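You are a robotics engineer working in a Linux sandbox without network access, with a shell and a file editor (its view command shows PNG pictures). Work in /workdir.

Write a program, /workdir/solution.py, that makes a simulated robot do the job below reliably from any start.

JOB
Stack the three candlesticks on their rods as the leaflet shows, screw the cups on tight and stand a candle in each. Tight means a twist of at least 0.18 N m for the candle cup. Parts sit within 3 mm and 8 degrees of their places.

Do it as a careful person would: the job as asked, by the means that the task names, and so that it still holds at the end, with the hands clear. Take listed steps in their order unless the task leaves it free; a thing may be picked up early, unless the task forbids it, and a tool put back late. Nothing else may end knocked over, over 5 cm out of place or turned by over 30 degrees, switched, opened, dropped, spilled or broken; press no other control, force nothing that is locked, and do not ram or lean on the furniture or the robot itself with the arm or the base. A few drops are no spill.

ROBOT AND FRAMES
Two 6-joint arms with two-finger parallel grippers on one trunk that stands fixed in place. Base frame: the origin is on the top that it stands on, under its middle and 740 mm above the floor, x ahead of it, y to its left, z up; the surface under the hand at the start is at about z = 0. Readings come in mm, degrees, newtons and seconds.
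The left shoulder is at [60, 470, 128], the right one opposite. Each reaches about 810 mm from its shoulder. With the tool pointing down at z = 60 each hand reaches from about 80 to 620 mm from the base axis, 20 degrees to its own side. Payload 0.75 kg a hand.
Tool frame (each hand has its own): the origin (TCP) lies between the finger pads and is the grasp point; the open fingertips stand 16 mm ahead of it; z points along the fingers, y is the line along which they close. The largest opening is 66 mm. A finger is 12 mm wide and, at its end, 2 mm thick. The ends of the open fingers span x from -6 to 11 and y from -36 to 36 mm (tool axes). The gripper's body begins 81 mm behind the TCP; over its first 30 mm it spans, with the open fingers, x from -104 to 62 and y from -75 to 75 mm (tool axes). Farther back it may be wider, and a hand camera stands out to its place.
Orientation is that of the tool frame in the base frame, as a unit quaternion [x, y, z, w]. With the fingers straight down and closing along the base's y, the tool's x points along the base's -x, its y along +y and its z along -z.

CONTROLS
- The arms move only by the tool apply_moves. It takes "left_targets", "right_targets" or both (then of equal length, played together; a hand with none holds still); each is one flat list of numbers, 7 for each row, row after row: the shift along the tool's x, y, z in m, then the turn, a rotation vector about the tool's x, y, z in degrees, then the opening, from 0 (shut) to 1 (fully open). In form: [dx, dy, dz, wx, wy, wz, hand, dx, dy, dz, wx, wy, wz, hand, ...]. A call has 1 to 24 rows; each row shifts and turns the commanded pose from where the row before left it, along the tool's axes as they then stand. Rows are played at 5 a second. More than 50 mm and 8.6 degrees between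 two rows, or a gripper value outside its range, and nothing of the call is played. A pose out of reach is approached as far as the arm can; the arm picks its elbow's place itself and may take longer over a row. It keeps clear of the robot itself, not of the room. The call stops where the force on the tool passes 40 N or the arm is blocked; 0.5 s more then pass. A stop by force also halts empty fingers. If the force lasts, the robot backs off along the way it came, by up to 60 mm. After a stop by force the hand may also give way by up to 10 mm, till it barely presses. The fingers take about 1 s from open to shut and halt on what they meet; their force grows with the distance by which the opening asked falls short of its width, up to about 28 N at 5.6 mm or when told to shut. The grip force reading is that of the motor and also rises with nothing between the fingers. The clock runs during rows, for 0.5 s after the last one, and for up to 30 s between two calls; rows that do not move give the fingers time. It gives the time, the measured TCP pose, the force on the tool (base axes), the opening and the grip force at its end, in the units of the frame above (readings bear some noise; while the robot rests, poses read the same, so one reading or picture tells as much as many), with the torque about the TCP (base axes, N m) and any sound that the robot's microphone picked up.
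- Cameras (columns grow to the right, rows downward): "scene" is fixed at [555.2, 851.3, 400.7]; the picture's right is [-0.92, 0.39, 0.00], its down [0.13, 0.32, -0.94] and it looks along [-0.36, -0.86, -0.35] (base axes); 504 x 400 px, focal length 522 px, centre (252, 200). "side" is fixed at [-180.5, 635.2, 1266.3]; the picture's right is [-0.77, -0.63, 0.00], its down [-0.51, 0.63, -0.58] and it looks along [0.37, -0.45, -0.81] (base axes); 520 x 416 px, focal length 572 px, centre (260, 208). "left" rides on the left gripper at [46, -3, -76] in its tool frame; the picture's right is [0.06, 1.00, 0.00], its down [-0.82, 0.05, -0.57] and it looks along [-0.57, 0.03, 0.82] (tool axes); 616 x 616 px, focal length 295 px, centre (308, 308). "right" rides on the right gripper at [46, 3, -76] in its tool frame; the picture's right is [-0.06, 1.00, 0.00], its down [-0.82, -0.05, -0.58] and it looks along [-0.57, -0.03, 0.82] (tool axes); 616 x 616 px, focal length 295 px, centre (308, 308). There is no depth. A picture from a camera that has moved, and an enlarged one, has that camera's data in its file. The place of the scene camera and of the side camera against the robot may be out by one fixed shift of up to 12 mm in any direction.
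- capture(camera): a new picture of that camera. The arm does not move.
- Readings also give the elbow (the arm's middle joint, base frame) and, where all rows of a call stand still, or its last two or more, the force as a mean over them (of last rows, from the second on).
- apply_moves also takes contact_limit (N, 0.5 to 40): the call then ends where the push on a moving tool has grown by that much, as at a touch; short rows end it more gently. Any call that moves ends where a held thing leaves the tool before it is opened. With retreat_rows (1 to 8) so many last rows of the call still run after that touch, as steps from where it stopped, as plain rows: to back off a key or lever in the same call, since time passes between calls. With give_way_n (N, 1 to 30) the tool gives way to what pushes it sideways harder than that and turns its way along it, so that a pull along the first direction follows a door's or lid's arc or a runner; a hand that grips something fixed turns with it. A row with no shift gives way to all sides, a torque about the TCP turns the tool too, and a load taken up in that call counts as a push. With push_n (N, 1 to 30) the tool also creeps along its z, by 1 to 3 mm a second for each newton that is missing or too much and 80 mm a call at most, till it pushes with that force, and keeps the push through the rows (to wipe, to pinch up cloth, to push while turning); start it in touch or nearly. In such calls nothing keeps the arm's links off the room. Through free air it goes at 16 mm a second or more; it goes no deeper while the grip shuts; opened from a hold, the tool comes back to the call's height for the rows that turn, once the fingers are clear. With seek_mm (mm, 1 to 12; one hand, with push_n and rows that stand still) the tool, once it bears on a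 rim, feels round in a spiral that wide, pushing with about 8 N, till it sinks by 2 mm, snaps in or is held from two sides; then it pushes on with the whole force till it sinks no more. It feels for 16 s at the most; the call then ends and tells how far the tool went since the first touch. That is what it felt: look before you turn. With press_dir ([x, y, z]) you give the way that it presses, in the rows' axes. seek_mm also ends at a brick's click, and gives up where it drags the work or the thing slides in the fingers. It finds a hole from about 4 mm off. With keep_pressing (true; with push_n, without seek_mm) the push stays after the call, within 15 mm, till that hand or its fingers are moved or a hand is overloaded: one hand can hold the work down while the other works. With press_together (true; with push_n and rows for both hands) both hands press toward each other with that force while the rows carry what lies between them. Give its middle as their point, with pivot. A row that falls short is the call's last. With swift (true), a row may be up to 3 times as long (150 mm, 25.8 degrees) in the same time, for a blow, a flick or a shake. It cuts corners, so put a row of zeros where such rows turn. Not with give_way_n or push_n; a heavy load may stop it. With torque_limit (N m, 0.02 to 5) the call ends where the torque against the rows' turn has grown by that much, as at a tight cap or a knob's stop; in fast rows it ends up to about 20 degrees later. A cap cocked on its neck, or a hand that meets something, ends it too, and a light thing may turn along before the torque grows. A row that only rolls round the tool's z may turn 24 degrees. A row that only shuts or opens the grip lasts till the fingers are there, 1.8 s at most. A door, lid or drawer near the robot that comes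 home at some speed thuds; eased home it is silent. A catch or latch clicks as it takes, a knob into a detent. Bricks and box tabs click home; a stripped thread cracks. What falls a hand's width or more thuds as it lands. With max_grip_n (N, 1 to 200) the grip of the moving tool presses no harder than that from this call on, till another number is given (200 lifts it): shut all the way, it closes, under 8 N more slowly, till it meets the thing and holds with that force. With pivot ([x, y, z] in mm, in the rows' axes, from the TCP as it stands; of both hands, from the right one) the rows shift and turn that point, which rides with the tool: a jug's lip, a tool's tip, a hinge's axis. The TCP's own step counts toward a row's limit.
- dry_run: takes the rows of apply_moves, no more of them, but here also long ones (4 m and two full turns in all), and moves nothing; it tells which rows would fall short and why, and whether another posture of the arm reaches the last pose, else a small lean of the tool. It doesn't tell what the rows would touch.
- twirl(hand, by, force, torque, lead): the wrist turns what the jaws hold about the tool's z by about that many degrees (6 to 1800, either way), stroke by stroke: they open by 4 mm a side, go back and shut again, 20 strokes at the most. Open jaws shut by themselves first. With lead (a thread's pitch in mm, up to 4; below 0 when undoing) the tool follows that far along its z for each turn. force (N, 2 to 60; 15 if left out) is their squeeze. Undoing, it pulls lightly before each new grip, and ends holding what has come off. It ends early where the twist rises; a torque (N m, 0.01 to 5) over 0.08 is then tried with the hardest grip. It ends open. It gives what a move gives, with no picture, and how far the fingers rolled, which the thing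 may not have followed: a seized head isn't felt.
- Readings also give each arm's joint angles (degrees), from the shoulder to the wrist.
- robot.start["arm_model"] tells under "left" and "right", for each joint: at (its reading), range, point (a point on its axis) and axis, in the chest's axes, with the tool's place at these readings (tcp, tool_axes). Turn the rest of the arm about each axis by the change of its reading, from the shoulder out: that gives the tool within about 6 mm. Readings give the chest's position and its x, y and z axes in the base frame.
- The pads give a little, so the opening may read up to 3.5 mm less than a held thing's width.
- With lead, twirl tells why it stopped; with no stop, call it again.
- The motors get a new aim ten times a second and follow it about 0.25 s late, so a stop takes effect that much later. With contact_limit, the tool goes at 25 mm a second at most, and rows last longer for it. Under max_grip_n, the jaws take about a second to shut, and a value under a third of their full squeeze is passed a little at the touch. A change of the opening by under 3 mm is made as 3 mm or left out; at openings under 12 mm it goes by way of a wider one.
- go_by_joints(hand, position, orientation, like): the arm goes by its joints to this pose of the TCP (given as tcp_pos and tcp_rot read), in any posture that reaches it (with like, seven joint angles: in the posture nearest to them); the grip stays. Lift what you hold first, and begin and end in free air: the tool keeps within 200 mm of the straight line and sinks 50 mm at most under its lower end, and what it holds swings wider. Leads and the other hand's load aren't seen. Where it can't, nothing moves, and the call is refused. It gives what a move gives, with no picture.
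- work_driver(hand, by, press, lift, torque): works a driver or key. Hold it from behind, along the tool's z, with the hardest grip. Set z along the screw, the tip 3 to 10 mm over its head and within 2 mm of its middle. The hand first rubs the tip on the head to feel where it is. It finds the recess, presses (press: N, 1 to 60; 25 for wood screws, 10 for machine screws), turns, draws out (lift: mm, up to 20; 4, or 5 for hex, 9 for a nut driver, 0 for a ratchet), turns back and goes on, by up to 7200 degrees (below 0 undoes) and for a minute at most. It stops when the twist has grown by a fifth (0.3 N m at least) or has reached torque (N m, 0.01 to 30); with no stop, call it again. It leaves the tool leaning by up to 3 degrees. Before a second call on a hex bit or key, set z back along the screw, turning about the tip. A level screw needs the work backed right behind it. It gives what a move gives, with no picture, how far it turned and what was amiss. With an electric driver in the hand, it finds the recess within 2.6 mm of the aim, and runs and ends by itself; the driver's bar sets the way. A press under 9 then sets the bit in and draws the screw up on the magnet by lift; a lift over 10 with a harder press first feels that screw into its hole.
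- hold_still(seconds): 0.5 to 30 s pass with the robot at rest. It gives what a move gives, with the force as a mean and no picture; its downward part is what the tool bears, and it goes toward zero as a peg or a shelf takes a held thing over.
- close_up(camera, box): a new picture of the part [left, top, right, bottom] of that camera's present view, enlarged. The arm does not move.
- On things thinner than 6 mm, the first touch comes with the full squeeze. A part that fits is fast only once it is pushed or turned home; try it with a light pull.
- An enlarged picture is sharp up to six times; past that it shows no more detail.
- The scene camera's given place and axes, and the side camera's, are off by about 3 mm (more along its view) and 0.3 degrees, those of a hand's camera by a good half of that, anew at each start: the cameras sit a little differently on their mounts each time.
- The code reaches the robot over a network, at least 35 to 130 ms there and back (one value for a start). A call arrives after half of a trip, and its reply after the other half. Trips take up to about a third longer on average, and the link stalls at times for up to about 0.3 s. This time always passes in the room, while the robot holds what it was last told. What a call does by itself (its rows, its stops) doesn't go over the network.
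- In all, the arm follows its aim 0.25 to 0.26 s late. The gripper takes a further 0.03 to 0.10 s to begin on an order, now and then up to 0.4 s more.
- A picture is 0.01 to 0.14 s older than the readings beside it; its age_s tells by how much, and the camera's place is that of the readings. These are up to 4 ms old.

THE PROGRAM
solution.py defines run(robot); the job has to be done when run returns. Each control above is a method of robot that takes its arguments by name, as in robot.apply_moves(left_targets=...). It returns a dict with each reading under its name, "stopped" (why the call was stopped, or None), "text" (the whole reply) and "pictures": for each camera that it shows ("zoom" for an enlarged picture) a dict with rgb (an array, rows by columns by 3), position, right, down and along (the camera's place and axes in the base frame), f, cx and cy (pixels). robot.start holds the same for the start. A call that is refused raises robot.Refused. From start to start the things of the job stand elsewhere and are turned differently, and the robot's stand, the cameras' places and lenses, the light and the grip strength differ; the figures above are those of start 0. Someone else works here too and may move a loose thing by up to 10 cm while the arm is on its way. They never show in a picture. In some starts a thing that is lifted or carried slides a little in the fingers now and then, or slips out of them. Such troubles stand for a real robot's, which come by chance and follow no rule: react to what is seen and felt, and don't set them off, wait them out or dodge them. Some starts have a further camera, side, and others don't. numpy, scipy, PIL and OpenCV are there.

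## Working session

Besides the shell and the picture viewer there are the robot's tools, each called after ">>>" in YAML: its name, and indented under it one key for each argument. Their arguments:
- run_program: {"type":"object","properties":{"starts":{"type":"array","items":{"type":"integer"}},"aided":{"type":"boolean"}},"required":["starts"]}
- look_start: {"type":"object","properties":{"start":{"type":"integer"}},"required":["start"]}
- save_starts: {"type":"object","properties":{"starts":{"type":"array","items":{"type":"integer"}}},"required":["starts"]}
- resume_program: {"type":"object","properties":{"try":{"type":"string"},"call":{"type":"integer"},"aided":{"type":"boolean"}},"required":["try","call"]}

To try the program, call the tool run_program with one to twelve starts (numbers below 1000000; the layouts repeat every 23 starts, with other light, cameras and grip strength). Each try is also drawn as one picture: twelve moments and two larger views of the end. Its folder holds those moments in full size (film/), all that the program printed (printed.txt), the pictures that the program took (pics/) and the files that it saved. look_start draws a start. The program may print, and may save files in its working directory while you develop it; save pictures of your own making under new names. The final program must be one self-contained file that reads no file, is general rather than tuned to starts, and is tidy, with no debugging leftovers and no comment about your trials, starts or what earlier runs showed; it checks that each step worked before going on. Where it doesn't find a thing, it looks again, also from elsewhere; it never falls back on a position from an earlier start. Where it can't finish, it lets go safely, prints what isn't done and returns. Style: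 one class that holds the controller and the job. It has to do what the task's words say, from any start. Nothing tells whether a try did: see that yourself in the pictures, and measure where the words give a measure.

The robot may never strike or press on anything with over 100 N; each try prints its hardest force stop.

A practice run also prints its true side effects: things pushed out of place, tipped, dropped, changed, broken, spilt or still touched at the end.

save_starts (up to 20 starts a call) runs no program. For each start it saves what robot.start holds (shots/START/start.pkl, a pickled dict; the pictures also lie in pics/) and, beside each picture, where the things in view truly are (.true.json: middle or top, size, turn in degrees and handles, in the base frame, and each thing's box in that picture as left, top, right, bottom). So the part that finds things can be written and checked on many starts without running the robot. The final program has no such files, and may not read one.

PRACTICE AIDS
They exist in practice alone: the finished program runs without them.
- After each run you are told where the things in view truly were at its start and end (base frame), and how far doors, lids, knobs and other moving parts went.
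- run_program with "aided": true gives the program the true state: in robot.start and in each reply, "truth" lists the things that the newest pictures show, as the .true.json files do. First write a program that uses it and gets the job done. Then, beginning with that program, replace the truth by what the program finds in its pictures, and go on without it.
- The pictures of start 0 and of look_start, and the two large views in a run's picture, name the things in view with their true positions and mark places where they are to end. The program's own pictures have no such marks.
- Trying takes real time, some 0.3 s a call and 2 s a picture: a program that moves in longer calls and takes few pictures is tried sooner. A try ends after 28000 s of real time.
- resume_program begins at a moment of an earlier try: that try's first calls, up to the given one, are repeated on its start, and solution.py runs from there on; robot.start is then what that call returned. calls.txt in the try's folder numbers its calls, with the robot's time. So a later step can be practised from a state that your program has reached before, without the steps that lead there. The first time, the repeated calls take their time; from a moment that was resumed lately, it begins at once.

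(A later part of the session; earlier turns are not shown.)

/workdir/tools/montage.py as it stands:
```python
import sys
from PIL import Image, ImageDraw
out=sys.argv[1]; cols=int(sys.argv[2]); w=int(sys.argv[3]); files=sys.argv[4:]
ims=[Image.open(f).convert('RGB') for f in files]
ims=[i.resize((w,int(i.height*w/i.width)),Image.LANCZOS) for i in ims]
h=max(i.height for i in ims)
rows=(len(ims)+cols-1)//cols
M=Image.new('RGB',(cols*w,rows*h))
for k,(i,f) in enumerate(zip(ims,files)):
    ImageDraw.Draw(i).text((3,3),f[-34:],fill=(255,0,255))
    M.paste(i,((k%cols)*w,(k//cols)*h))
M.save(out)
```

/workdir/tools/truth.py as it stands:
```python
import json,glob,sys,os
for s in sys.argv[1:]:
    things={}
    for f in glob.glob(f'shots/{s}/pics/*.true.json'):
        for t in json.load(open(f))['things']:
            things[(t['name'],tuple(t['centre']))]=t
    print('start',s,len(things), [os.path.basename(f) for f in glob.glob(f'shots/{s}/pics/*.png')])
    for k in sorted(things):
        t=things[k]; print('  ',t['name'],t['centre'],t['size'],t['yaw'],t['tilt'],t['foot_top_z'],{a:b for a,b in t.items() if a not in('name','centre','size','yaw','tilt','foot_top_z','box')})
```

```bash
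cd /workdir; cat $(ls -d runs/* | tail -1)/printed.txt
```

```text
start t 0.0 [ 272.5 -226.9  332.6] d [0. 0. 0.] rot [-0.34  0.34  0.11] F [0.3, 0.0, -0.4] q [48.8, -3.3, 0.0, 73.6, 0.0, 110.2, 48.7] None 0.0
mv (0, 0, 0) 1 t 0.8 [ 272.5 -227.1  332.6] d [ 0.  -0.2  0. ] rot [-0.34  0.34  0.  ] F [0.3, -0.6, 0.9] q [48.8, -3.4, 0.0, 73.6, 0.0, 110.2, 48.7] None 0.4
mv (0, 0, 0) 3 t 2.0 [ 272.6 -227.   332.6] d [0.1 0.1 0. ] rot [-0.34  0.34  0.11] F [0.0, -0.3, 0.9] q [48.8, -3.4, 0.0, 73.6, 0.0, 110.2, 48.7] None 0.9
gbj t 3.6 [ 328.9 -298.3  140.6] d [  56.3  -71.3 -192. ] rot [-1.15  1.72  0.11] F [9.5, 7.2, 2.0] q [32.6, -3.6, 0.0, 111.3, 0.0, 74.4, 32.5] None 1.7
mv (0, 0, 0) 1 t 4.4 [ 329.3 -299.   140. ] d [ 0.4 -0.7 -0.6] rot [-1.15  1.6   0.  ] F [10.7, 7.2, 1.1] q [32.4, -3.7, 0.0, 111.4, 0.0, 74.2, 32.3] None 2.0
mv (0, 0, 0) 5 t 6.0 [ 329.2 -299.2  140. ] d [-0.1 -0.2  0. ] rot [-1.15  1.6   0.  ] F [9.1, 6.2, 0.5] q [32.4, -3.7, 0.0, 111.5, 0.0, 74.2, 32.3] None 2.6
hold t 8.6 [ 329.  -299.5  140. ] d [-0.2 -0.3  0. ] rot [-1.15  1.6   0.  ] F [8.1, 4.9, 0.1] q [32.4, -3.8, 0.0, 111.6, 0.0, 74.2, 32.3] None 3.7
mv (1.5, 0, 0) 1 t 9.4 [ 329.4 -299.9  140.2] d [ 0.4 -0.4  0.2] rot [-1.15  1.6   0.  ] F [3.3, 3.6, -2.6] q [32.3, -3.8, 0.0, 111.6, 0.0, 74.2, 32.2] None 4.0
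mv (1.5, 0, 0) 1 t 10.2 [ 329.8 -300.6  140.4] d [ 0.4 -0.7  0.2] rot [-1.15  1.49  0.  ] F [-1.3, 0.5, -2.0] q [32.1, -3.8, 0.0, 111.6, -0.1, 74.2, 32.1] None 4.4
mv (1.5, 0, 0) 1 t 11.0 [ 331.  -301.2  141.1] d [ 1.2 -0.6  0.7] rot [-1.03  1.37  0.  ] F [-3.8, -1.3, -4.6] q [31.9, -3.8, 0.0, 111.4, -0.1, 74.2, 31.9] None 4.8
mv (1.5, 0, 0) 1 t 11.8 [ 332.6 -301.5  142.4] d [ 1.6 -0.3  1.3] rot [-0.8   1.26  0.  ] F [-5.4, -2.6, -4.1] q [31.8, -3.8, 0.0, 111.2, -0.1, 74.2, 31.7] None 5.3
mv (1.5, 0, 0) 1 t 12.7 [ 334.6 -300.9  144.2] d [2.  0.6 1.8] rot [-0.69  0.92  0.  ] F [-7.3, -3.5, -3.4] q [31.7, -3.8, 0.0, 110.8, -0.1, 74.2, 31.6] None 5.6
mv (1.5, 0, 0) 1 t 13.5 [ 336.  -300.1  146.1] d [1.4 0.8 1.9] rot [-0.46  0.57  0.  ] F [-8.8, -5.3, -3.5] q [31.6, -3.8, 0.0, 110.4, -0.1, 74.2, 31.6] None 6.0
mv (1.5, 0, 0) 1 t 14.3 [ 337.5 -300.3  146.6] d [ 1.5 -0.2  0.5] rot [-0.46  0.57  0.  ] F [-10.0, -4.7, -3.6] q [31.5, -3.7, 0.0, 110.2, -0.1, 74.2, 31.4] None 6.3
mv (-1.5, 0, 0) 1 t 15.1 [ 337.8 -300.6  146.5] d [ 0.3 -0.3 -0.1] rot [-0.46  0.46  0.11] F [-2.2, -1.0, 0.0] q [31.4, -3.7, 0.0, 110.2, 0.0, 74.2, 31.3] None 6.7
mv (-1.5, 0, 0) 1 t 15.9 [ 337.8 -300.7  146.5] d [ 0.  -0.1  0. ] rot [-0.46  0.57  0.11] F [0.1, -0.4, 1.6] q [31.4, -3.7, 0.0, 110.2, 0.0, 74.2, 31.3] None 7.1
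mv (-1.5, 0, 0) 1 t 16.7 [ 337.6 -300.7  146.3] d [-0.2  0.  -0.2] rot [-0.46  0.57  0.11] F [5.2, 2.5, 2.0] q [31.4, -3.7, 0.0, 110.2, 0.0, 74.2, 31.3] None 7.5
mv (-1.5, 0, 0) 1 t 17.6 [ 336.6 -300.9  145.1] d [-1.  -0.2 -1.2] rot [-0.46  0.69  0.11] F [5.9, 2.8, 2.6] q [31.5, -3.7, 0.0, 110.4, 0.0, 74.2, 31.4] None 8.0
mv (-1.5, 0, 0) 1 t 18.4 [ 334.6 -300.6  143.6] d [-2.   0.3 -1.5] rot [-0.69  1.03  0.11] F [7.8, 4.1, 1.0] q [31.7, -3.7, 0.0, 110.7, 0.0, 74.2, 31.6] None 8.4
mv (-1.5, 0, 0) 1 t 19.2 [ 332.4 -300.5  141.9] d [-2.2  0.1 -1.7] rot [-0.92  1.26  0.  ] F [9.3, 4.9, 1.2] q [31.9, -3.7, 0.0, 111.1, 0.0, 74.2, 31.9] None 8.8
mv (-1.5, 0, 0) 1 t 20.0 [ 330.8 -300.8  140.7] d [-1.6 -0.3 -1.2] rot [-1.03  1.49  0.  ] F [11.0, 6.0, 0.9] q [32.0, -3.7, 0.0, 111.4, 0.0, 74.2, 31.9] None 9.1
mv (0, 1.5, 0) 1 t 20.8 [ 330.4 -300.   140.8] d [-0.4  0.8  0.1] rot [-1.03  1.49  0.  ] F [6.9, 2.6, -0.4] q [32.2, -3.8, 0.0, 111.4, 0.0, 74.2, 32.1] None 9.5
mv (0, 1.5, 0) 1 t 21.6 [ 329.4 -298.4  140.8] d [-1.   1.6  0. ] rot [-1.03  1.49  0.11] F [4.2, 1.8, -1.2] q [32.5, -3.8, 0.0, 111.4, 0.0, 74.2, 32.4] None 9.8
mv (0, 1.5, 0) 1 t 22.4 [ 329.1 -297.8  141.1] d [-0.3  0.6  0.3] rot [-1.03  1.37  0.11] F [2.1, 0.3, -2.6] q [32.7, -3.8, 0.0, 111.4, 0.0, 74.2, 32.5] None 10.2
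mv (0, 1.5, 0) 1 t 23.2 [ 328.4 -296.8  141.1] d [-0.7  1.   0. ] rot [-1.03  1.37  0.11] F [-0.8, -2.0, -3.7] q [32.9, -3.8, 0.0, 111.4, 0.0, 74.2, 32.7] None 10.7
mv (0, 1.5, 0) 1 t 24.1 [ 328.8 -295.6  142.1] d [0.4 1.2 1. ] rot [-0.92  1.15  0.11] F [-3.3, -3.3, -5.0] q [33.0, -3.8, 0.0, 111.2, 0.0, 74.2, 32.9] None 11.1
mv (0, 1.5, 0) 1 t 24.9 [ 328.2 -294.3  142.2] d [-0.6  1.3  0.1] rot [-0.8   1.15  0.11] F [-1.1, -1.6, -3.2] q [33.2, -3.8, 0.0, 111.1, 0.0, 74.2, 33.1] None 11.4
mv (0, 1.5, 0) 1 t 25.7 [ 328.1 -293.2  142.9] d [-0.1  1.1  0.7] rot [-0.8   1.03  0.11] F [-5.5, -4.9, -4.3] q [33.4, -3.8, 0.0, 111.0, 0.0, 74.2, 33.3] None 11.8
mv (0, -1.5, 0) 1 t 26.5 [ 328.1 -292.9  143.1] d [0.  0.3 0.2] rot [-0.8   1.03  0.11] F [-2.5, -2.4, -2.6] q [33.4, -3.8, 0.0, 111.0, 0.0, 74.2, 33.3] None 12.1
mv (0, -1.5, 0) 1 t 27.3 [ 328.3 -292.9  143.2] d [0.2 0.  0.1] rot [-0.8   1.03  0.  ] F [-0.4, 0.2, -1.5] q [33.4, -3.8, 0.0, 111.0, 0.0, 74.2, 33.3] None 12.5
mv (0, -1.5, 0) 1 t 28.1 [ 329.  -293.8  143.4] d [ 0.7 -0.9  0.2] rot [-0.69  1.15  0.  ] F [2.8, 4.8, -1.0] q [33.3, -3.8, 0.0, 111.0, 0.0, 74.2, 33.2] None 12.9
mv (0, -1.5, 0) 1 t 28.9 [ 329.3 -294.8  143.3] d [ 0.3 -1.  -0.1] rot [-0.69  1.15  0.11] F [5.4, 4.5, -0.6] q [33.0, -3.8, 0.0, 111.0, 0.0, 74.2, 32.9] None 13.4
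mv (0, -1.5, 0) 1 t 29.8 [ 330.  -295.9  143.4] d [ 0.7 -1.1  0.1] rot [-0.69  1.15  0.11] F [5.2, 3.7, 1.0] q [32.8, -3.8, 0.0, 111.0, 0.0, 74.2, 32.7] None 13.8
mv (0, -1.5, 0) 1 t 30.6 [ 330.1 -297.   142.6] d [ 0.1 -1.1 -0.8] rot [-0.8   1.26  0.  ] F [8.6, 5.9, 0.8] q [32.6, -3.8, 0.0, 111.2, 0.0, 74.2, 32.6] None 14.1
mv (0, -1.5, 0) 1 t 31.4 [ 331.1 -298.9  142.4] d [ 1.  -1.9 -0.2] rot [-0.8   1.26  0.  ] F [7.7, 7.0, 1.5] q [32.3, -3.9, 0.0, 111.2, 0.0, 74.2, 32.2] None 14.5
mv (0, 0, 1.5) 1 t 32.2 [ 331.  -299.   142.3] d [-0.1 -0.1 -0.1] rot [-0.8   1.26  0.  ] F [7.9, 4.9, 0.0] q [32.3, -3.9, 0.0, 111.2, 0.0, 74.2, 32.2] None 14.8
mv (0, 0, 1.5) 1 t 33.0 [ 329.7 -299.9  142.4] d [-1.3 -0.9  0.1] rot [-1.03  1.49  0.  ] F [3.1, 3.0, -4.5] q [32.3, -3.9, 0.0, 111.2, 0.0, 74.6, 32.2] None 15.2
mv (0, 0, 1.5) 1 t 33.8 [ 329.2 -300.2  142.6] d [-0.5 -0.3  0.2] rot [-1.15  1.72  0.  ] F [1.9, 2.7, -6.0] q [32.2, -3.9, 0.0, 111.2, 0.0, 74.8, 32.2] None 15.6
mv (0, 0, 1.5) 1 t 34.7 [ 328.2 -301.   143.4] d [-1.  -0.8  0.8] rot [-1.26  1.95  0.  ] F [0.5, 1.4, -7.5] q [32.2, -4.0, 0.0, 111.2, 0.0, 75.2, 32.2] None 16.1
mv (0, 0, 1.5) 1 t 35.5 [ 328.3 -300.8  144.2] d [0.1 0.2 0.8] rot [-1.26  1.95  0.  ] F [1.2, 0.8, -8.0] q [32.2, -4.0, 0.0, 111.0, 0.0, 75.3, 32.2] None 16.4
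mv (0, 0, 1.5) 1 t 36.3 [ 328.4 -301.1  145.7] d [ 0.1 -0.3  1.5] rot [-1.26  1.95 -0.11] F [0.9, 1.0, -7.1] q [32.2, -4.1, 0.0, 110.8, 0.0, 75.7, 32.2] None 16.8
mv (0, 0, 1.5) 1 t 37.1 [ 328.7 -300.7  147.4] d [0.3 0.4 1.7] rot [-1.26  1.95 -0.11] F [0.5, 1.2, -8.1] q [32.2, -4.2, 0.0, 110.5, 0.0, 76.0, 32.2] None 17.2
mv (0, 0, -1.5) 1 t 38.0 [ 328.8 -300.7  147.7] d [0.1 0.  0.3] rot [-1.26  1.95 -0.11] F [4.8, 3.1, -3.7] q [32.2, -4.2, 0.0, 110.5, 0.0, 76.0, 32.2] None 17.5
mv (0, 0, -1.5) 1 t 38.8 [ 329.1 -300.4  147.9] d [0.3 0.3 0.2] rot [-1.15  1.83 -0.11] F [5.8, 3.6, -0.9] q [32.2, -4.2, 0.0, 110.5, 0.0, 75.9, 32.2] None 17.9
mv (0, 0, -1.5) 1 t 39.6 [ 329.7 -300.1  147.8] d [ 0.6  0.3 -0.1] rot [-1.03  1.49 -0.11] F [9.1, 5.5, 2.3] q [32.2, -4.2, 0.0, 110.6, 0.0, 75.5, 32.2] None 18.3
mv (0, 0, -1.5) 1 t 40.4 [ 329.9 -300.   146.9] d [ 0.2  0.1 -0.9] rot [-0.92  1.38  0.  ] F [8.8, 6.2, 3.2] q [32.2, -4.3, 0.0, 110.7, 0.0, 75.3, 32.2] None 18.8
mv (0, 0, -1.5) 1 t 41.2 [ 329.8 -300.2  145.8] d [-0.1 -0.2 -1.1] rot [-0.92  1.26  0.  ] F [8.7, 6.1, 3.4] q [32.2, -4.3, 0.0, 111.0, 0.0, 74.9, 32.2] None 19.2
mv (0, 0, -1.5) 1 t 42.0 [ 329.6 -300.4  144.9] d [-0.2 -0.2 -0.9] rot [-0.92  1.26  0.  ] F [8.0, 6.2, 3.6] q [32.2, -4.3, 0.0, 111.1, 0.0, 74.7, 32.2] None 19.5
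mv (0, 0, -1.5) 1 t 42.9 [ 330.1 -299.9  144.5] d [ 0.5  0.5 -0.4] rot [-0.69  1.15  0.  ] F [7.0, 4.8, 3.3] q [32.2, -4.3, 0.0, 111.3, 0.0, 74.4, 32.2] None 20.0
mv (30, 0, 0) 3 t 44.1 [ 356.9 -300.6  146.2] d [26.8 -0.7  1.7] rot [-0.34  0.46  0.11] F [-9.5, -4.8, -4.6] q [29.7, -0.7, 0.0, 106.7, 0.0, 74.6, 29.6] None 20.5
mv (0, 0, 0) 3 t 45.3 [ 357.8 -300.5  146.6] d [0.9 0.1 0.4] rot [-0.34  0.46  0.11] F [-9.0, -3.2, -3.3] q [29.7, -0.6, 0.0, 106.6, 0.0, 74.7, 29.6] None 21.0
mv (-30, 0, 0) 3 t 46.5 [ 331.7 -301.9  139.5] d [-26.1  -1.4  -7.1] rot [-1.03  1.72  0.  ] F [10.4, 5.2, 2.2] q [31.8, -3.5, 0.0, 111.4, 0.0, 74.2, 31.7] None 21.7
mv (0, 0, 0) 3 t 47.7 [ 331.4 -301.7  139.6] d [-0.3  0.2  0.1] rot [-1.03  1.72  0.  ] F [10.2, 4.6, 0.3] q [31.8, -3.6, 0.0, 111.4, 0.0, 74.2, 31.8] None 22.3
mv (0, 30, 0) 3 t 48.9 [ 327.2 -272.5  146. ] d [-4.2 29.2  6.4] rot [-0.34  0.46  0.11] F [-8.0, -6.5, -3.8] q [36.4, -2.4, 0.0, 108.8, 0.0, 74.3, 36.3] None 22.8
mv (0, 0, 0) 3 t 50.1 [ 327.6 -272.   146.2] d [0.4 0.5 0.2] rot [-0.34  0.46  0.11] F [-7.6, -6.9, -3.1] q [36.5, -2.4, 0.0, 108.7, 0.0, 74.3, 36.4] None 23.3
mv (0, -30, 0) 3 t 51.4 [ 328.9 -298.8  140.6] d [  1.3 -26.8  -5.6] rot [-1.03  1.49  0.  ] F [9.0, 8.1, 0.3] q [32.5, -3.8, 0.0, 111.5, 0.0, 74.2, 32.4] None 23.9
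mv (0, 0, 0) 3 t 52.6 [ 328.7 -299.2  140.6] d [-0.2 -0.4  0. ] rot [-1.03  1.49  0.  ] F [9.4, 7.9, 0.5] q [32.5, -3.9, 0.0, 111.6, 0.0, 74.2, 32.4] None 24.6
mv (0, 0, 30) 3 t 53.8 [ 328.1 -300.5  165.7] d [-0.6 -1.3 25.1] rot [-1.26  1.95  0.  ] F [0.7, 2.9, -6.6] q [32.3, -5.0, 0.0, 107.9, 0.0, 79.5, 32.2] None 25.1
mv (0, 0, 0) 3 t 55.0 [ 328.4 -300.7  166.4] d [ 0.3 -0.2  0.7] rot [-1.15  1.95  0.  ] F [0.8, 1.6, -7.0] q [32.3, -5.1, 0.0, 107.8, 0.0, 79.6, 32.2] None 25.7
mv (0, 0, -30) 3 t 56.2 [ 329.2 -300.1  148.8] d [  0.8   0.6 -17.6] rot [-0.46  0.46  0.  ] F [1.8, 2.3, 3.8] q [32.3, -5.1, 0.0, 111.3, 0.0, 74.5, 32.2] None 26.2
mv (0, 0, 0) 3 t 57.4 [ 329.1 -300.2  148.4] d [-0.1 -0.1 -0.4] rot [-0.46  0.46  0.  ] F [2.4, 3.1, 4.4] q [32.3, -5.1, 0.0, 111.4, 0.0, 74.4, 32.2] None 26.8
gbj t 58.3 [ 329.3 -300.3  148.2] d [ 0.2 -0.1 -0.2] rot [-0.46  0.57  0.  ] F [0.1, 0.6, 3.1] q [32.2, -5.1, 0.0, 111.4, 0.0, 74.4, 32.2] None 27.5
gbj t 59.1 [ 330.6 -301.4  146.5] d [ 1.3 -1.1 -1.7] rot [-0.57  0.8   0.  ] F [-8.7, -4.8, -1.5] q [31.9, -4.7, 0.0, 111.3, 0.0, 74.5, 31.9] None 27.9
dict_keys(['stopped', 'text', 'taken', 'truth', 'pictures']) [{'name': 'candlestick plank', 'centre': [315.0, -65.0, 97.0], 'size': [300.0, 90.0, 176.0], 'yaw': -90.0, 'tilt': 0, 'foot_top_z': [9.0, 185.0]}, {'name': 'bell foot', 'centre': [413.0, -530.0, 18.0], 'size': [54.0, 51.0, 24.0], 'yaw': -44.0, 'tilt': 13, 'foot_top_z': [-3.0, 38.0]}, {'name': 'large bead', 'centre': [238.0, -302.0, 25.0], 'size': [38.0, 36.0, 32.0], 'yaw': 130.0, 'tilt': 0, 'foot_top_z': [9.0, 41.0]}] 28.529261827468872
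dict_keys(['stopped', 'text', '3.08 times; it has an f, cx and cy of its own', 'truth', 'pictures']) [{'name': 'candlestick plank', 'centre': [315.0, -65.0, 97.0], 'size': [300.0, 90.0, 176.0], 'yaw': -90.0, 'tilt': 0, 'foot_top_z': [9.0, 185.0]}, {'name': 'bell foot', 'centre': [413.0, -530.0, 18.0], 'size': [54.0, 51.0, 24.0], 'yaw': -44.0, 'tilt': 13, 'foot_top_z': [-3.0, 38.0]}, {'name': 'large bead', 'centre': [238.0, -302.0, 25.0], 'size': [38.0, 36.0, 32.0], 'yaw': 130.0, 'tilt': 0, 'foot_top_z': [9.0, 41.0]}] 29.026474714279175
```

```bash
cd /workdir; ls runs/005_start0/ runs/005_start0/pics runs/005_start0/film; cat runs/005_start0/pics/001*.json; pip list 2>/dev/null | head -30; df -h /workdir | tail -1
```

```text
runs/005_start0/:
calls.txt
film
film.png
pics
printed.txt
solution.py

runs/005_start0/film:
00_0s.png
01_6s.png
02_11s.png
03_17s.png
04_22s.png
05_28s.png
06_34s.png
07_40s.png
08_45s.png
09_51s.png
10_57s.png
11_59s.png

runs/005_start0/pics:
000_left.json
000_left.png
000_right.json
000_right.png
000_scene.json
000_scene.png
000_side.json
000_side.png
073_right.json
073_right.png
074_zoom.json
074_zoom.png
/dev/vda        252G  1.5G   80G   2% /cat: 'runs/005_start0/pics/001*.json': No such file or directory
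```

```bash
cd /workdir; mkdir -p exp; cat > exp/lib0.py <<'E'
import numpy as np, time, pickle
from scipy.spatial.transform import Rotation as Rot
np.set_printoptions(precision=2,suppress=True,linewidth=200)
SIDE={'left':1,'right':-1}
L1,L2,L3,BEND=305.85,300.0,199.7,np.radians(11.22)
LO=np.radians([-175,-104,2,-175,-105,-175]);HI=np.radians([175,70,178,175,126,175])
def rx(a): c,s=np.cos(a),np.sin(a); return np.array([[1,0,0],[0,c,-s],[0,s,c]])
def ry(a): c,s=np.cos(a),np.sin(a); return np.array([[c,0,s],[0,1,0],[-s,0,c]])
def rz(a): c,s=np.cos(a),np.sin(a); return np.array([[c,-s,0],[s,c,0],[0,0,1]])
def shoulder(h): return np.array([60.,470*SIDE[h],128])
def fk(h,q):
    A=rz(q[0]); e=shoulder(h)+A@ry(q[1]+BEND)@[0,0,L1]
    F=A@ry(q[1]+q[2]-np.pi/2); w=e+F[:,0]*L2
    R=F@rx(q[3])@ry(q[4])@rx(q[5])@ry(np.pi/2)
    return w+R[:,2]*L3,R
def ik(h,p,R):
    w=np.asarray(p)-R[:,2]*L3-shoulder(h); r=np.hypot(w[0],w[1]); d=np.hypot(r,w[2])
    if d>L1+L2-1: return None
    q1=np.arctan2(w[1],w[0])
    up=np.arctan2(r,w[2])-np.arccos((L1*L1+d*d-L2*L2)/(2*L1*d))
    q2=up-BEND; q3=up+np.pi-np.arccos((L1*L1+L2*L2-d*d)/(2*L1*L2))-q2
    M=(rz(q1)@ry(q2+q3-np.pi/2)).T@R@ry(-np.pi/2)
    q5=np.arccos(np.clip(M[0,0],-1,1)); q4=np.arctan2(M[1,0],-M[2,0]); q6=np.arctan2(M[0,1],M[0,2])
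    return np.array([q1,q2,q3,q4,q5,q6])
def joints(h,r):
    a=np.radians(r[h+'_joint angles']); s=-SIDE[h]
    return np.array([s*a[0],a[1],a[3],s*a[4],a[5],s*a[6]])
def reading(h,q):
    s=-SIDE[h]; d=np.degrees(q); return [float(x) for x in (s*d[0],d[1],0,d[2],s*d[3],d[4],s*d[5])]
def pose(h,r): return np.array(r[h+'_tcp_pos']),Rot.from_quat(r[h+'_tcp_rot']).as_matrix()
def down(yaw,tilt=0): return rz(np.radians(yaw))@ry(np.pi-np.radians(tilt))
def ok(q): return q is not None and (q>LO+.02).all() and (q<HI-.02).all()
def project(pic,P):
    q=(np.asarray(P,float)-pic['position'])@np.array([pic['right'],pic['down'],pic['along']]).T
    return q[...,:2]/q[...,2:]*pic['f']+[pic['cx'],pic['cy']]
E
python3 - <<'E'
import sys; sys.path.insert(0,'exp')
from lib0 import *
for s in range(6):
    st=pickle.load(open(f'shots/{s}/start.pkl','rb'))
    for h in SIDE:
        q=joints(h,st); p,R=fk(h,q); p0,R0=pose(h,st)
        print(p-p0,Rot.from_matrix(R@R0.T).as_rotvec(degrees=True),np.degrees(ik(h,p0,R0)-q), st['chest position'],st['chest axes'][0])
print(down(0,20))
E
```

```text
[-0.34 -0.18 -0.4 ] [ 0.08  0.14 -0.13] [ 0.01 -0.27  0.43  0.1  -0.29 -0.08] [-0.1, -0.1, 128.1] [1.0, 0.0004, 0.0]
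[ 0.15 -0.19 -0.23] [-0.03 -0.01 -0.01] [ 0.02  0.01 -0.06  0.03  0.03  0.02] [-0.1, -0.1, 128.1] [1.0, 0.0004, 0.0]
[-0.1   0.12 -0.1 ] [ 0.04  0.08 -0.1 ] [-0.01 -0.02  0.02  0.04 -0.07 -0.11] [0.0, 0.1, 127.9] [1.0, 0.0004, 0.0]
[-0.04 -0.45  0.  ] [-0.05  0.   -0.01] [ 0.02  0.05 -0.06  0.03 -0.03  0.01] [0.0, 0.1, 127.9] [1.0, 0.0004, 0.0]
[-0.52 -0.08  0.74] [-0.08  0.05 -0.  ] [ 0.02  0.06  0.05  0.08 -0.08  0.03] [-0.2, -0.0, 128.0] [1.0, 0.0, 0.0]
[-0.22 -0.06  0.02] [-0.11  0.08  0.1 ] [-0.03 -0.05  0.07  0.04 -0.15  0.07] [-0.2, -0.0, 128.0] [1.0, 0.0, 0.0]
[-0.23 -0.54  0.02] [ 0.06  0.15 -0.1 ] [ 0.03 -0.22  0.35  0.08 -0.27 -0.05] [-0.1, 0.0, 127.9] [1.0, 0.0004, 0.0]
[-0.41  0.04 -0.4 ] [-0.16  0.05 -0.01] [-0.08 -0.05 -0.01  0.06 -0.09 -0.08] [-0.1, 0.0, 127.9] [1.0, 0.0004, 0.0]
[0.15 0.18 0.12] [-0.    0.05  0.  ] [-0.05 -0.02  0.04  0.04 -0.06 -0.05] [-0.1, -0.1, 128.0] [1.0, 0.0004, 0.0]
[ 0.34 -0.38 -0.16] [-0.15  0.08 -0.01] [ 0.05 -0.12  0.16  0.02 -0.2   0.04] [-0.1, -0.1, 128.0] [1.0, 0.0004, 0.0]
[-0.37 -0.11  0.  ] [-0.03  0.09 -0.1 ] [ 0.01  0.   -0.    0.09 -0.04 -0.08] [0.0, 0.1, 128.0] [1.0, 0.0, 0.0]
[ 0.07 -0.19  0.51] [ 0.03 -0.02 -0.  ] [ 0.02  0.03  0.06 -0.   -0.05  0.02] [0.0, 0.1, 128.0] [1.0, 0.0, 0.0]
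[[-0.94  0.    0.34]
 [ 0.    1.    0.  ]
 [-0.34  0.   -0.94]]
```

```bash
cd /workdir; cat exp/lib0.py > solution.py; cat >> solution.py <<'E'
CAM=np.array([46,0,-76.])
def run(robot):
    log=[]
    def go(h,p,R):
        q=ik(h,p,R)
        if not ok(q): print('no ik',h,p); return False
        try: r=robot.go_by_joints(hand=h,position=[float(x) for x in p],orientation=[float(x) for x in Rot.from_matrix(R).as_quat()],like=reading(h,q))
        except robot.Refused as e: print('refused',e); return False
        print(h,p,r[h+'_tcp_pos'],r['clock'],r['stopped']); return True
    def shot(h,P,size,tag):
        w=robot.capture(camera=h)['pictures'][h]
        u=project(w,P); d=np.linalg.norm(P-w['position']); b=max(52,size/2/d*295*1.2+22)
        z=robot.close_up(camera=h,box=[int(np.clip(x,0,616)) for x in (u[0]-b,u[1]-b,u[0]+b,u[1]+b)])['pictures']['zoom']
        log.append((tag,h,P,w,z))
    items=[('left','foot',(226,31,21),54),('left','plate',(326,306,14),54),('left','disc',(473,149,15),44),('left','small',(483,232,20),28),('left','bead',(493,74,25),38),
           ('right','spool',(377,-256,26),44),('right','candle',(309,-407,52),90),('right','bead',(476,-10,25),38)]
    for h,tag,P,size in items:
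        P=np.array(P,float); az=np.degrees(np.arctan2(*(P-shoulder(h))[1::-1]))
        if tag=='bead' and h=='right': continue
        hi=200 if tag in('foot','spool') else 130
        for tilt,back,z in ((0,-25,hi),(25,70,hi-15),(40,130,hi-15)):
            R=down(az,tilt); u=np.array([np.cos(np.radians(az)),np.sin(np.radians(az)),0])
            p=np.array([P[0],P[1],z])-u*back
            if go(h,p,R): shot(h,P,size,tag)
        go(h,np.array([280,250*SIDE[h],260]),down(-40*SIDE[h]))
    go('left',np.array([400,350,160]),down(-20))
    for yaw in (-20,-110):
        go('left',np.array([400,350,160]),down(yaw))
        w=robot.capture(camera='scene')['pictures']['scene']; u=project(w,[400,350,250])
        z=robot.close_up(camera='scene',box=[int(max(0,u[0]-130)),int(max(0,u[1]-130)),int(u[0]+130),int(u[1]+130)])['pictures']['zoom']
        log.append(('grip','scene',None,w,z))
    pickle.dump(log,open('log.pkl','wb'))
E
```

```text
(no output)
```

>>> run_program:
  starts: [0]

```text
start 0: the program ran to its end; ended at 54 s after 71 calls; force stops 0; side effects: none; picture: runs/006_start0/film.png
truly, at the start (base frame, mm): candlestick plank middle [315.0, -65.0, 97.0], turned -90.0 degrees; bell foot middle [413.0, -530.0, 18.0], turned -44.0 degrees; large bead middle [238.0, -302.0, 25.0], turned 130.0 degrees; turned disc middle [165.0, -74.0, 13.0], turned 90.0 degrees; drip plate middle [304.0, -509.0, 14.0], turned 77.0 degrees; dinner candle middle [309.0, -407.0, 52.0], turned 34.0 degrees; bell foot middle [395.0, 390.0, 20.0], turned -93.0 degrees; turned spool middle [377.0, -256.0, 26.0], turned -154.0 degrees; large bead middle [476.0, -10.0, 25.0], turned 37.0 degrees; turned disc middle [473.0, 149.0, 15.0], turned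 -55.0 degrees; small bead middle [483.0, 232.0, 20.0], turned 134.0 degrees; drip plate middle [326.0, 306.0, 14.0], turned 39.0 degrees; dinner candle middle [508.0, -341.0, 52.0], turned -71.0 degrees; bell foot middle [226.0, 31.0, 21.0], turned -3.0 degrees; large bead middle [493.0, 74.0, 25.0], turned -100.0 degrees; turned disc middle [243.0, 363.0, 15.0], turned 11.0 degrees
truly, at the end (base frame, mm): candlestick plank middle [315.0, -65.0, 97.0], turned -90.0 degrees; bell foot middle [413.0, -530.0, 18.0], turned -44.0 degrees; large bead middle [238.0, -302.0, 25.0], turned 130.0 degrees; turned disc middle [165.0, -74.0, 13.0], turned 90.0 degrees; drip plate middle [304.0, -509.0, 14.0], turned 77.0 degrees; dinner candle middle [309.0, -407.0, 52.0], turned 34.0 degrees; bell foot middle [395.0, 390.0, 20.0], turned -93.0 degrees; turned spool middle [377.0, -256.0, 26.0], turned -154.0 degrees; large bead middle [476.0, -10.0, 25.0], turned 37.0 degrees; turned disc middle [473.0, 149.0, 15.0], turned -55.0 degrees; small bead middle [483.0, 232.0, 20.0], turned 134.0 degrees; drip plate middle [326.0, 306.0, 14.0], turned 39.0 degrees; dinner candle middle [508.0, -341.0, 52.0], turned -71.0 degrees; bell foot middle [226.0, 31.0, 21.0], turned -3.0 degrees; large bead middle [493.0, 74.0, 25.0], turned -100.0 degrees; turned disc middle [243.0, 363.0, 15.0], turned 11.0 degrees
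left [234.84   7.62 200.  ] [237.0, 5.1, 176.8] 1.6 None
left [201.24  96.48 185.  ] [201.3, 94.8, 172.3] 3.7 None
left [180.02 152.6  185.  ] [179.9, 151.1, 176.2] 5.3 None
left [280 250 260] [277.7, 250.3, 256.1] 7.5 None
left [347.28 292.88 130.  ] [346.4, 292.1, 131.3] 8.8 None
left [266.41 342.74 115.  ] [265.9, 342.9, 110.6] 10.6 None
left [215.34 374.23 115.  ] [214.7, 374.6, 112.7] 12.2 None
left [280 250 260] [278.8, 251.7, 256.0] 14.6 None
left [492.74 133.66 130.  ] [489.9, 133.4, 123.1] 16.5 None
left [417.73 191.96 115.  ] [416.2, 192.2, 97.7] 18.8 None
left [370.36 228.78 115.  ] [369.4, 228.7, 102.4] 20.3 None
left [280 250 260] [282.5, 249.0, 246.2] 22.9 None
left [504.79 219.74 130.  ] [500.4, 220.5, 123.9] 24.5 None
left [421.99 266.33 115.  ] [420.9, 265.8, 100.3] 26.6 None
left [369.7  295.75 115.  ] [369.2, 295.6, 105.2] 28.1 None
left [280 250 260] [279.5, 251.3, 256.1] 30.7 None
no ik left [511.45  57.13 130.  ]
left [441.34 121.24 115.  ] [437.0, 124.0, 108.5] 32.5 None
left [397.07 161.73 115.  ] [395.9, 161.4, 97.8] 34.0 None
left [280 250 260] [282.5, 248.6, 246.9] 36.6 None
right [ 397.72 -242.01  200.  ] [395.7, -241.4, 200.0] 38.0 None
right [ 318.98 -295.17  185.  ] [319.6, -295.3, 177.5] 39.9 None
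right [ 269.25 -328.74  185.  ] [269.4, -328.9, 180.4] 41.4 None
right [ 280 -250  260] [279.6, -252.1, 256.4] 43.5 None
right [ 333.24 -400.87  130.  ] [332.8, -399.8, 122.9] 44.9 None
right [ 241.14 -424.17  115.  ] [240.8, -424.7, 112.4] 46.7 None
no ik right [ 182.97 -438.89  115.  ]
right [ 280 -250  260] [279.4, -252.2, 255.7] 48.9 None
left [400 350 160] [399.2, 348.7, 160.4] 50.2 None
left [400 350 160] [399.6, 349.5, 159.6] 51.0 None
left [400 350 160] [399.0, 349.7, 157.8] 53.2 None
```

```bash
cd /workdir; d=$(ls -d runs/* | tail -1); ls $d; python3 tools/montage.py tmp/m.png 6 320 $(ls $d/pics/*zoom.png)
```

```text
calls.txt
film
film.png
log.pkl
pics
printed.txt
solution.py
```

View /workdir/tmp/m.png

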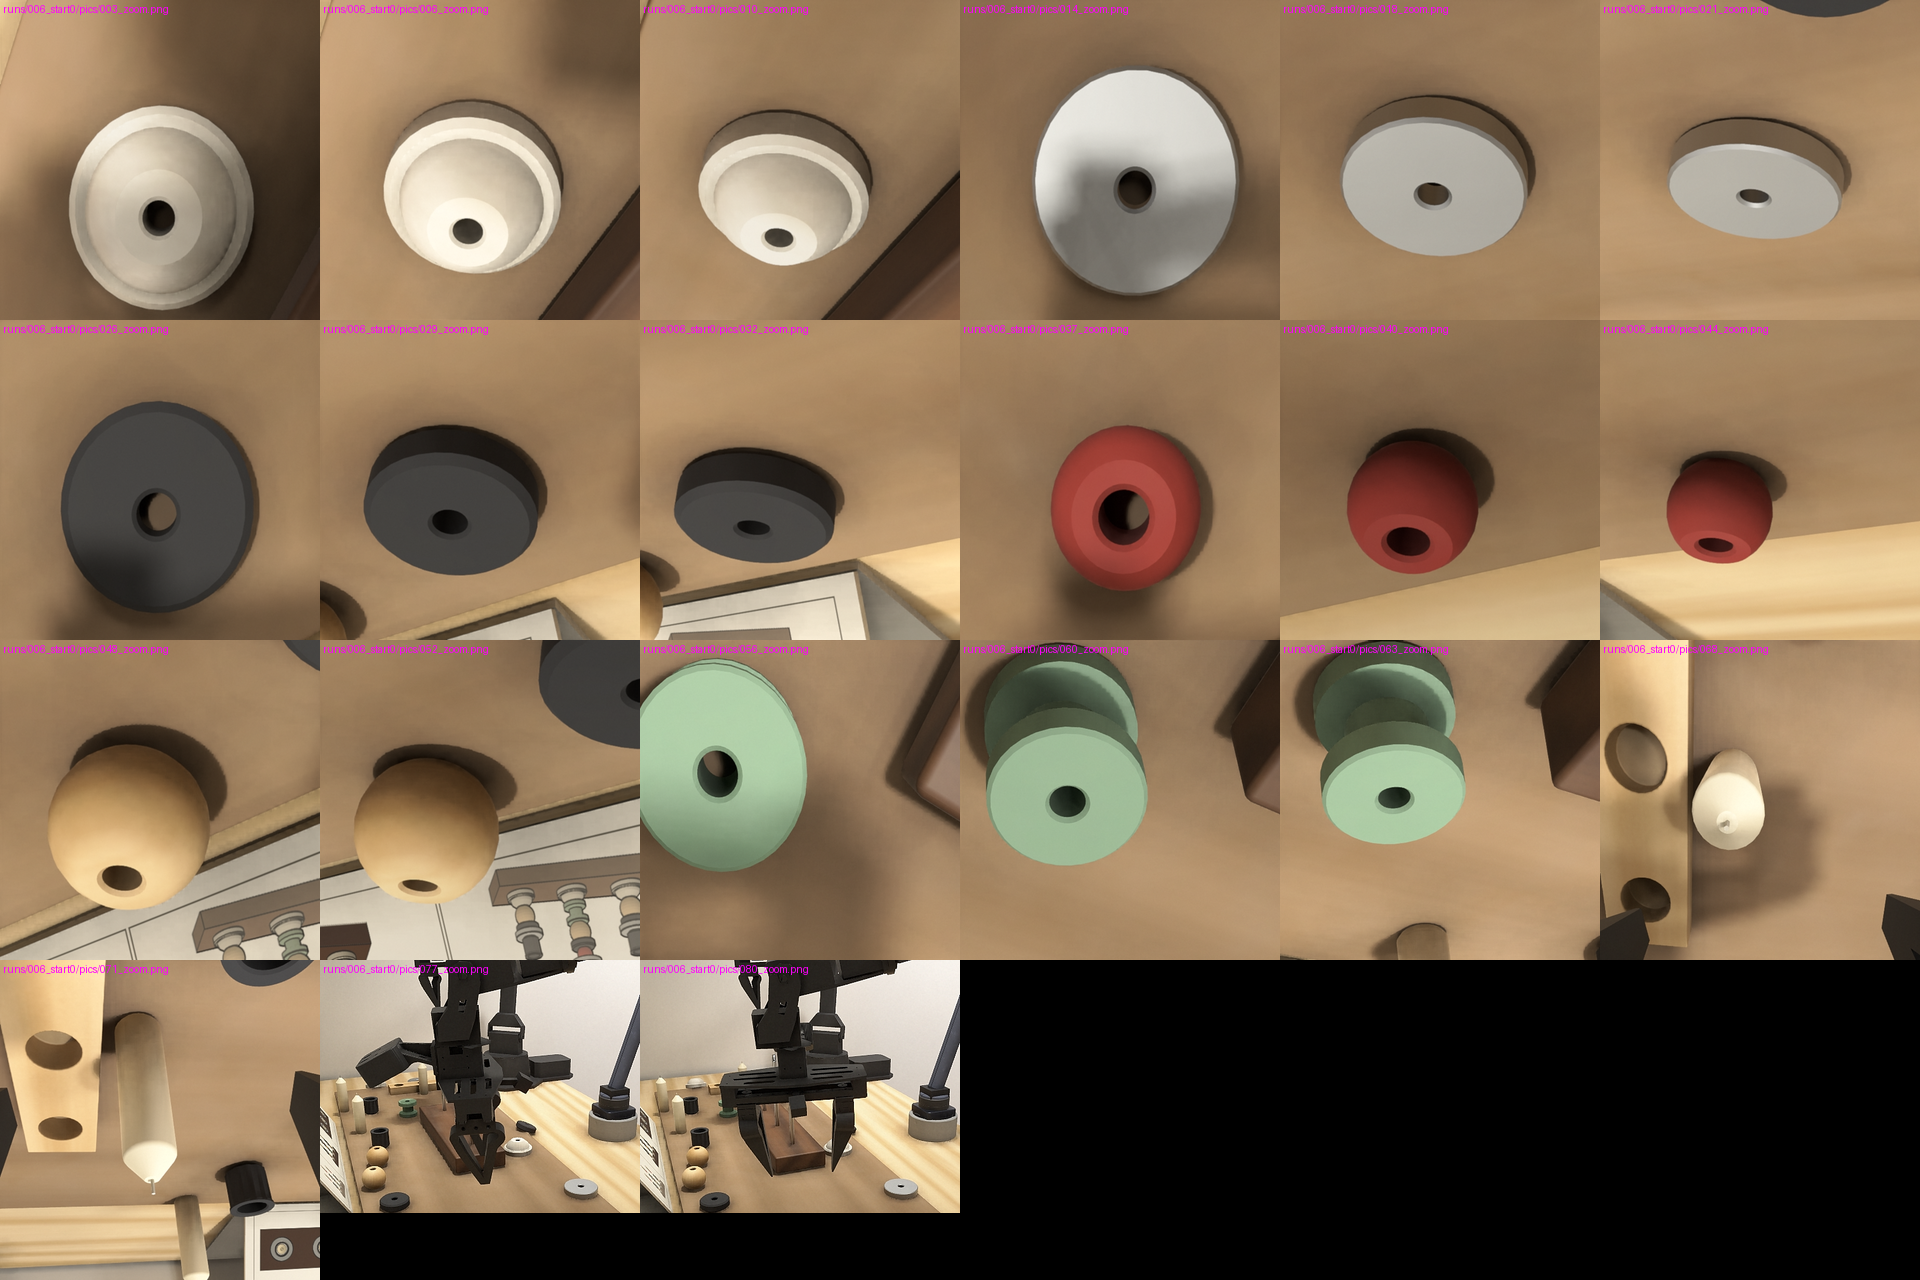

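```bash
cd /workdir; python3 - <<'E'
import pickle,sys,cv2; sys.path.insert(0,'exp')
from lib0 import *
log=pickle.load(open('runs/006_start0/log.pkl','rb'))
ims=[]
for (tag,h,P,w,z),p,yaw in zip(log[-2:],([399.6,349.5,159.6],[399.0,349.7,157.8]),(-20,-110)):
    im=cv2.resize((255*(z['rgb']/255.)**.6).astype(np.uint8),None,fx=1.8,fy=1.8,interpolation=cv2.INTER_CUBIC); R=down(yaw)
    for zz in (16,0,-40,-81,-111,-140,-200):
        pts=[(x,0,zz) for x in (-120,-104,-80,-60,-40,-20,0,20,40,62)] if yaw==-20 else [(0,y,zz) for y in (-75,-50,-33,0,33,50,75)]
        for t in pts:
            u=project(z,p+R@t)*1.8; cv2.circle(im,tuple(int(a) for a in u),2,(255,0,0),-1)
    ims.append(im)
cv2.imwrite('tmp/m.png',np.hstack(ims)[:,:,::-1])
E
```

```text
(no output)
```

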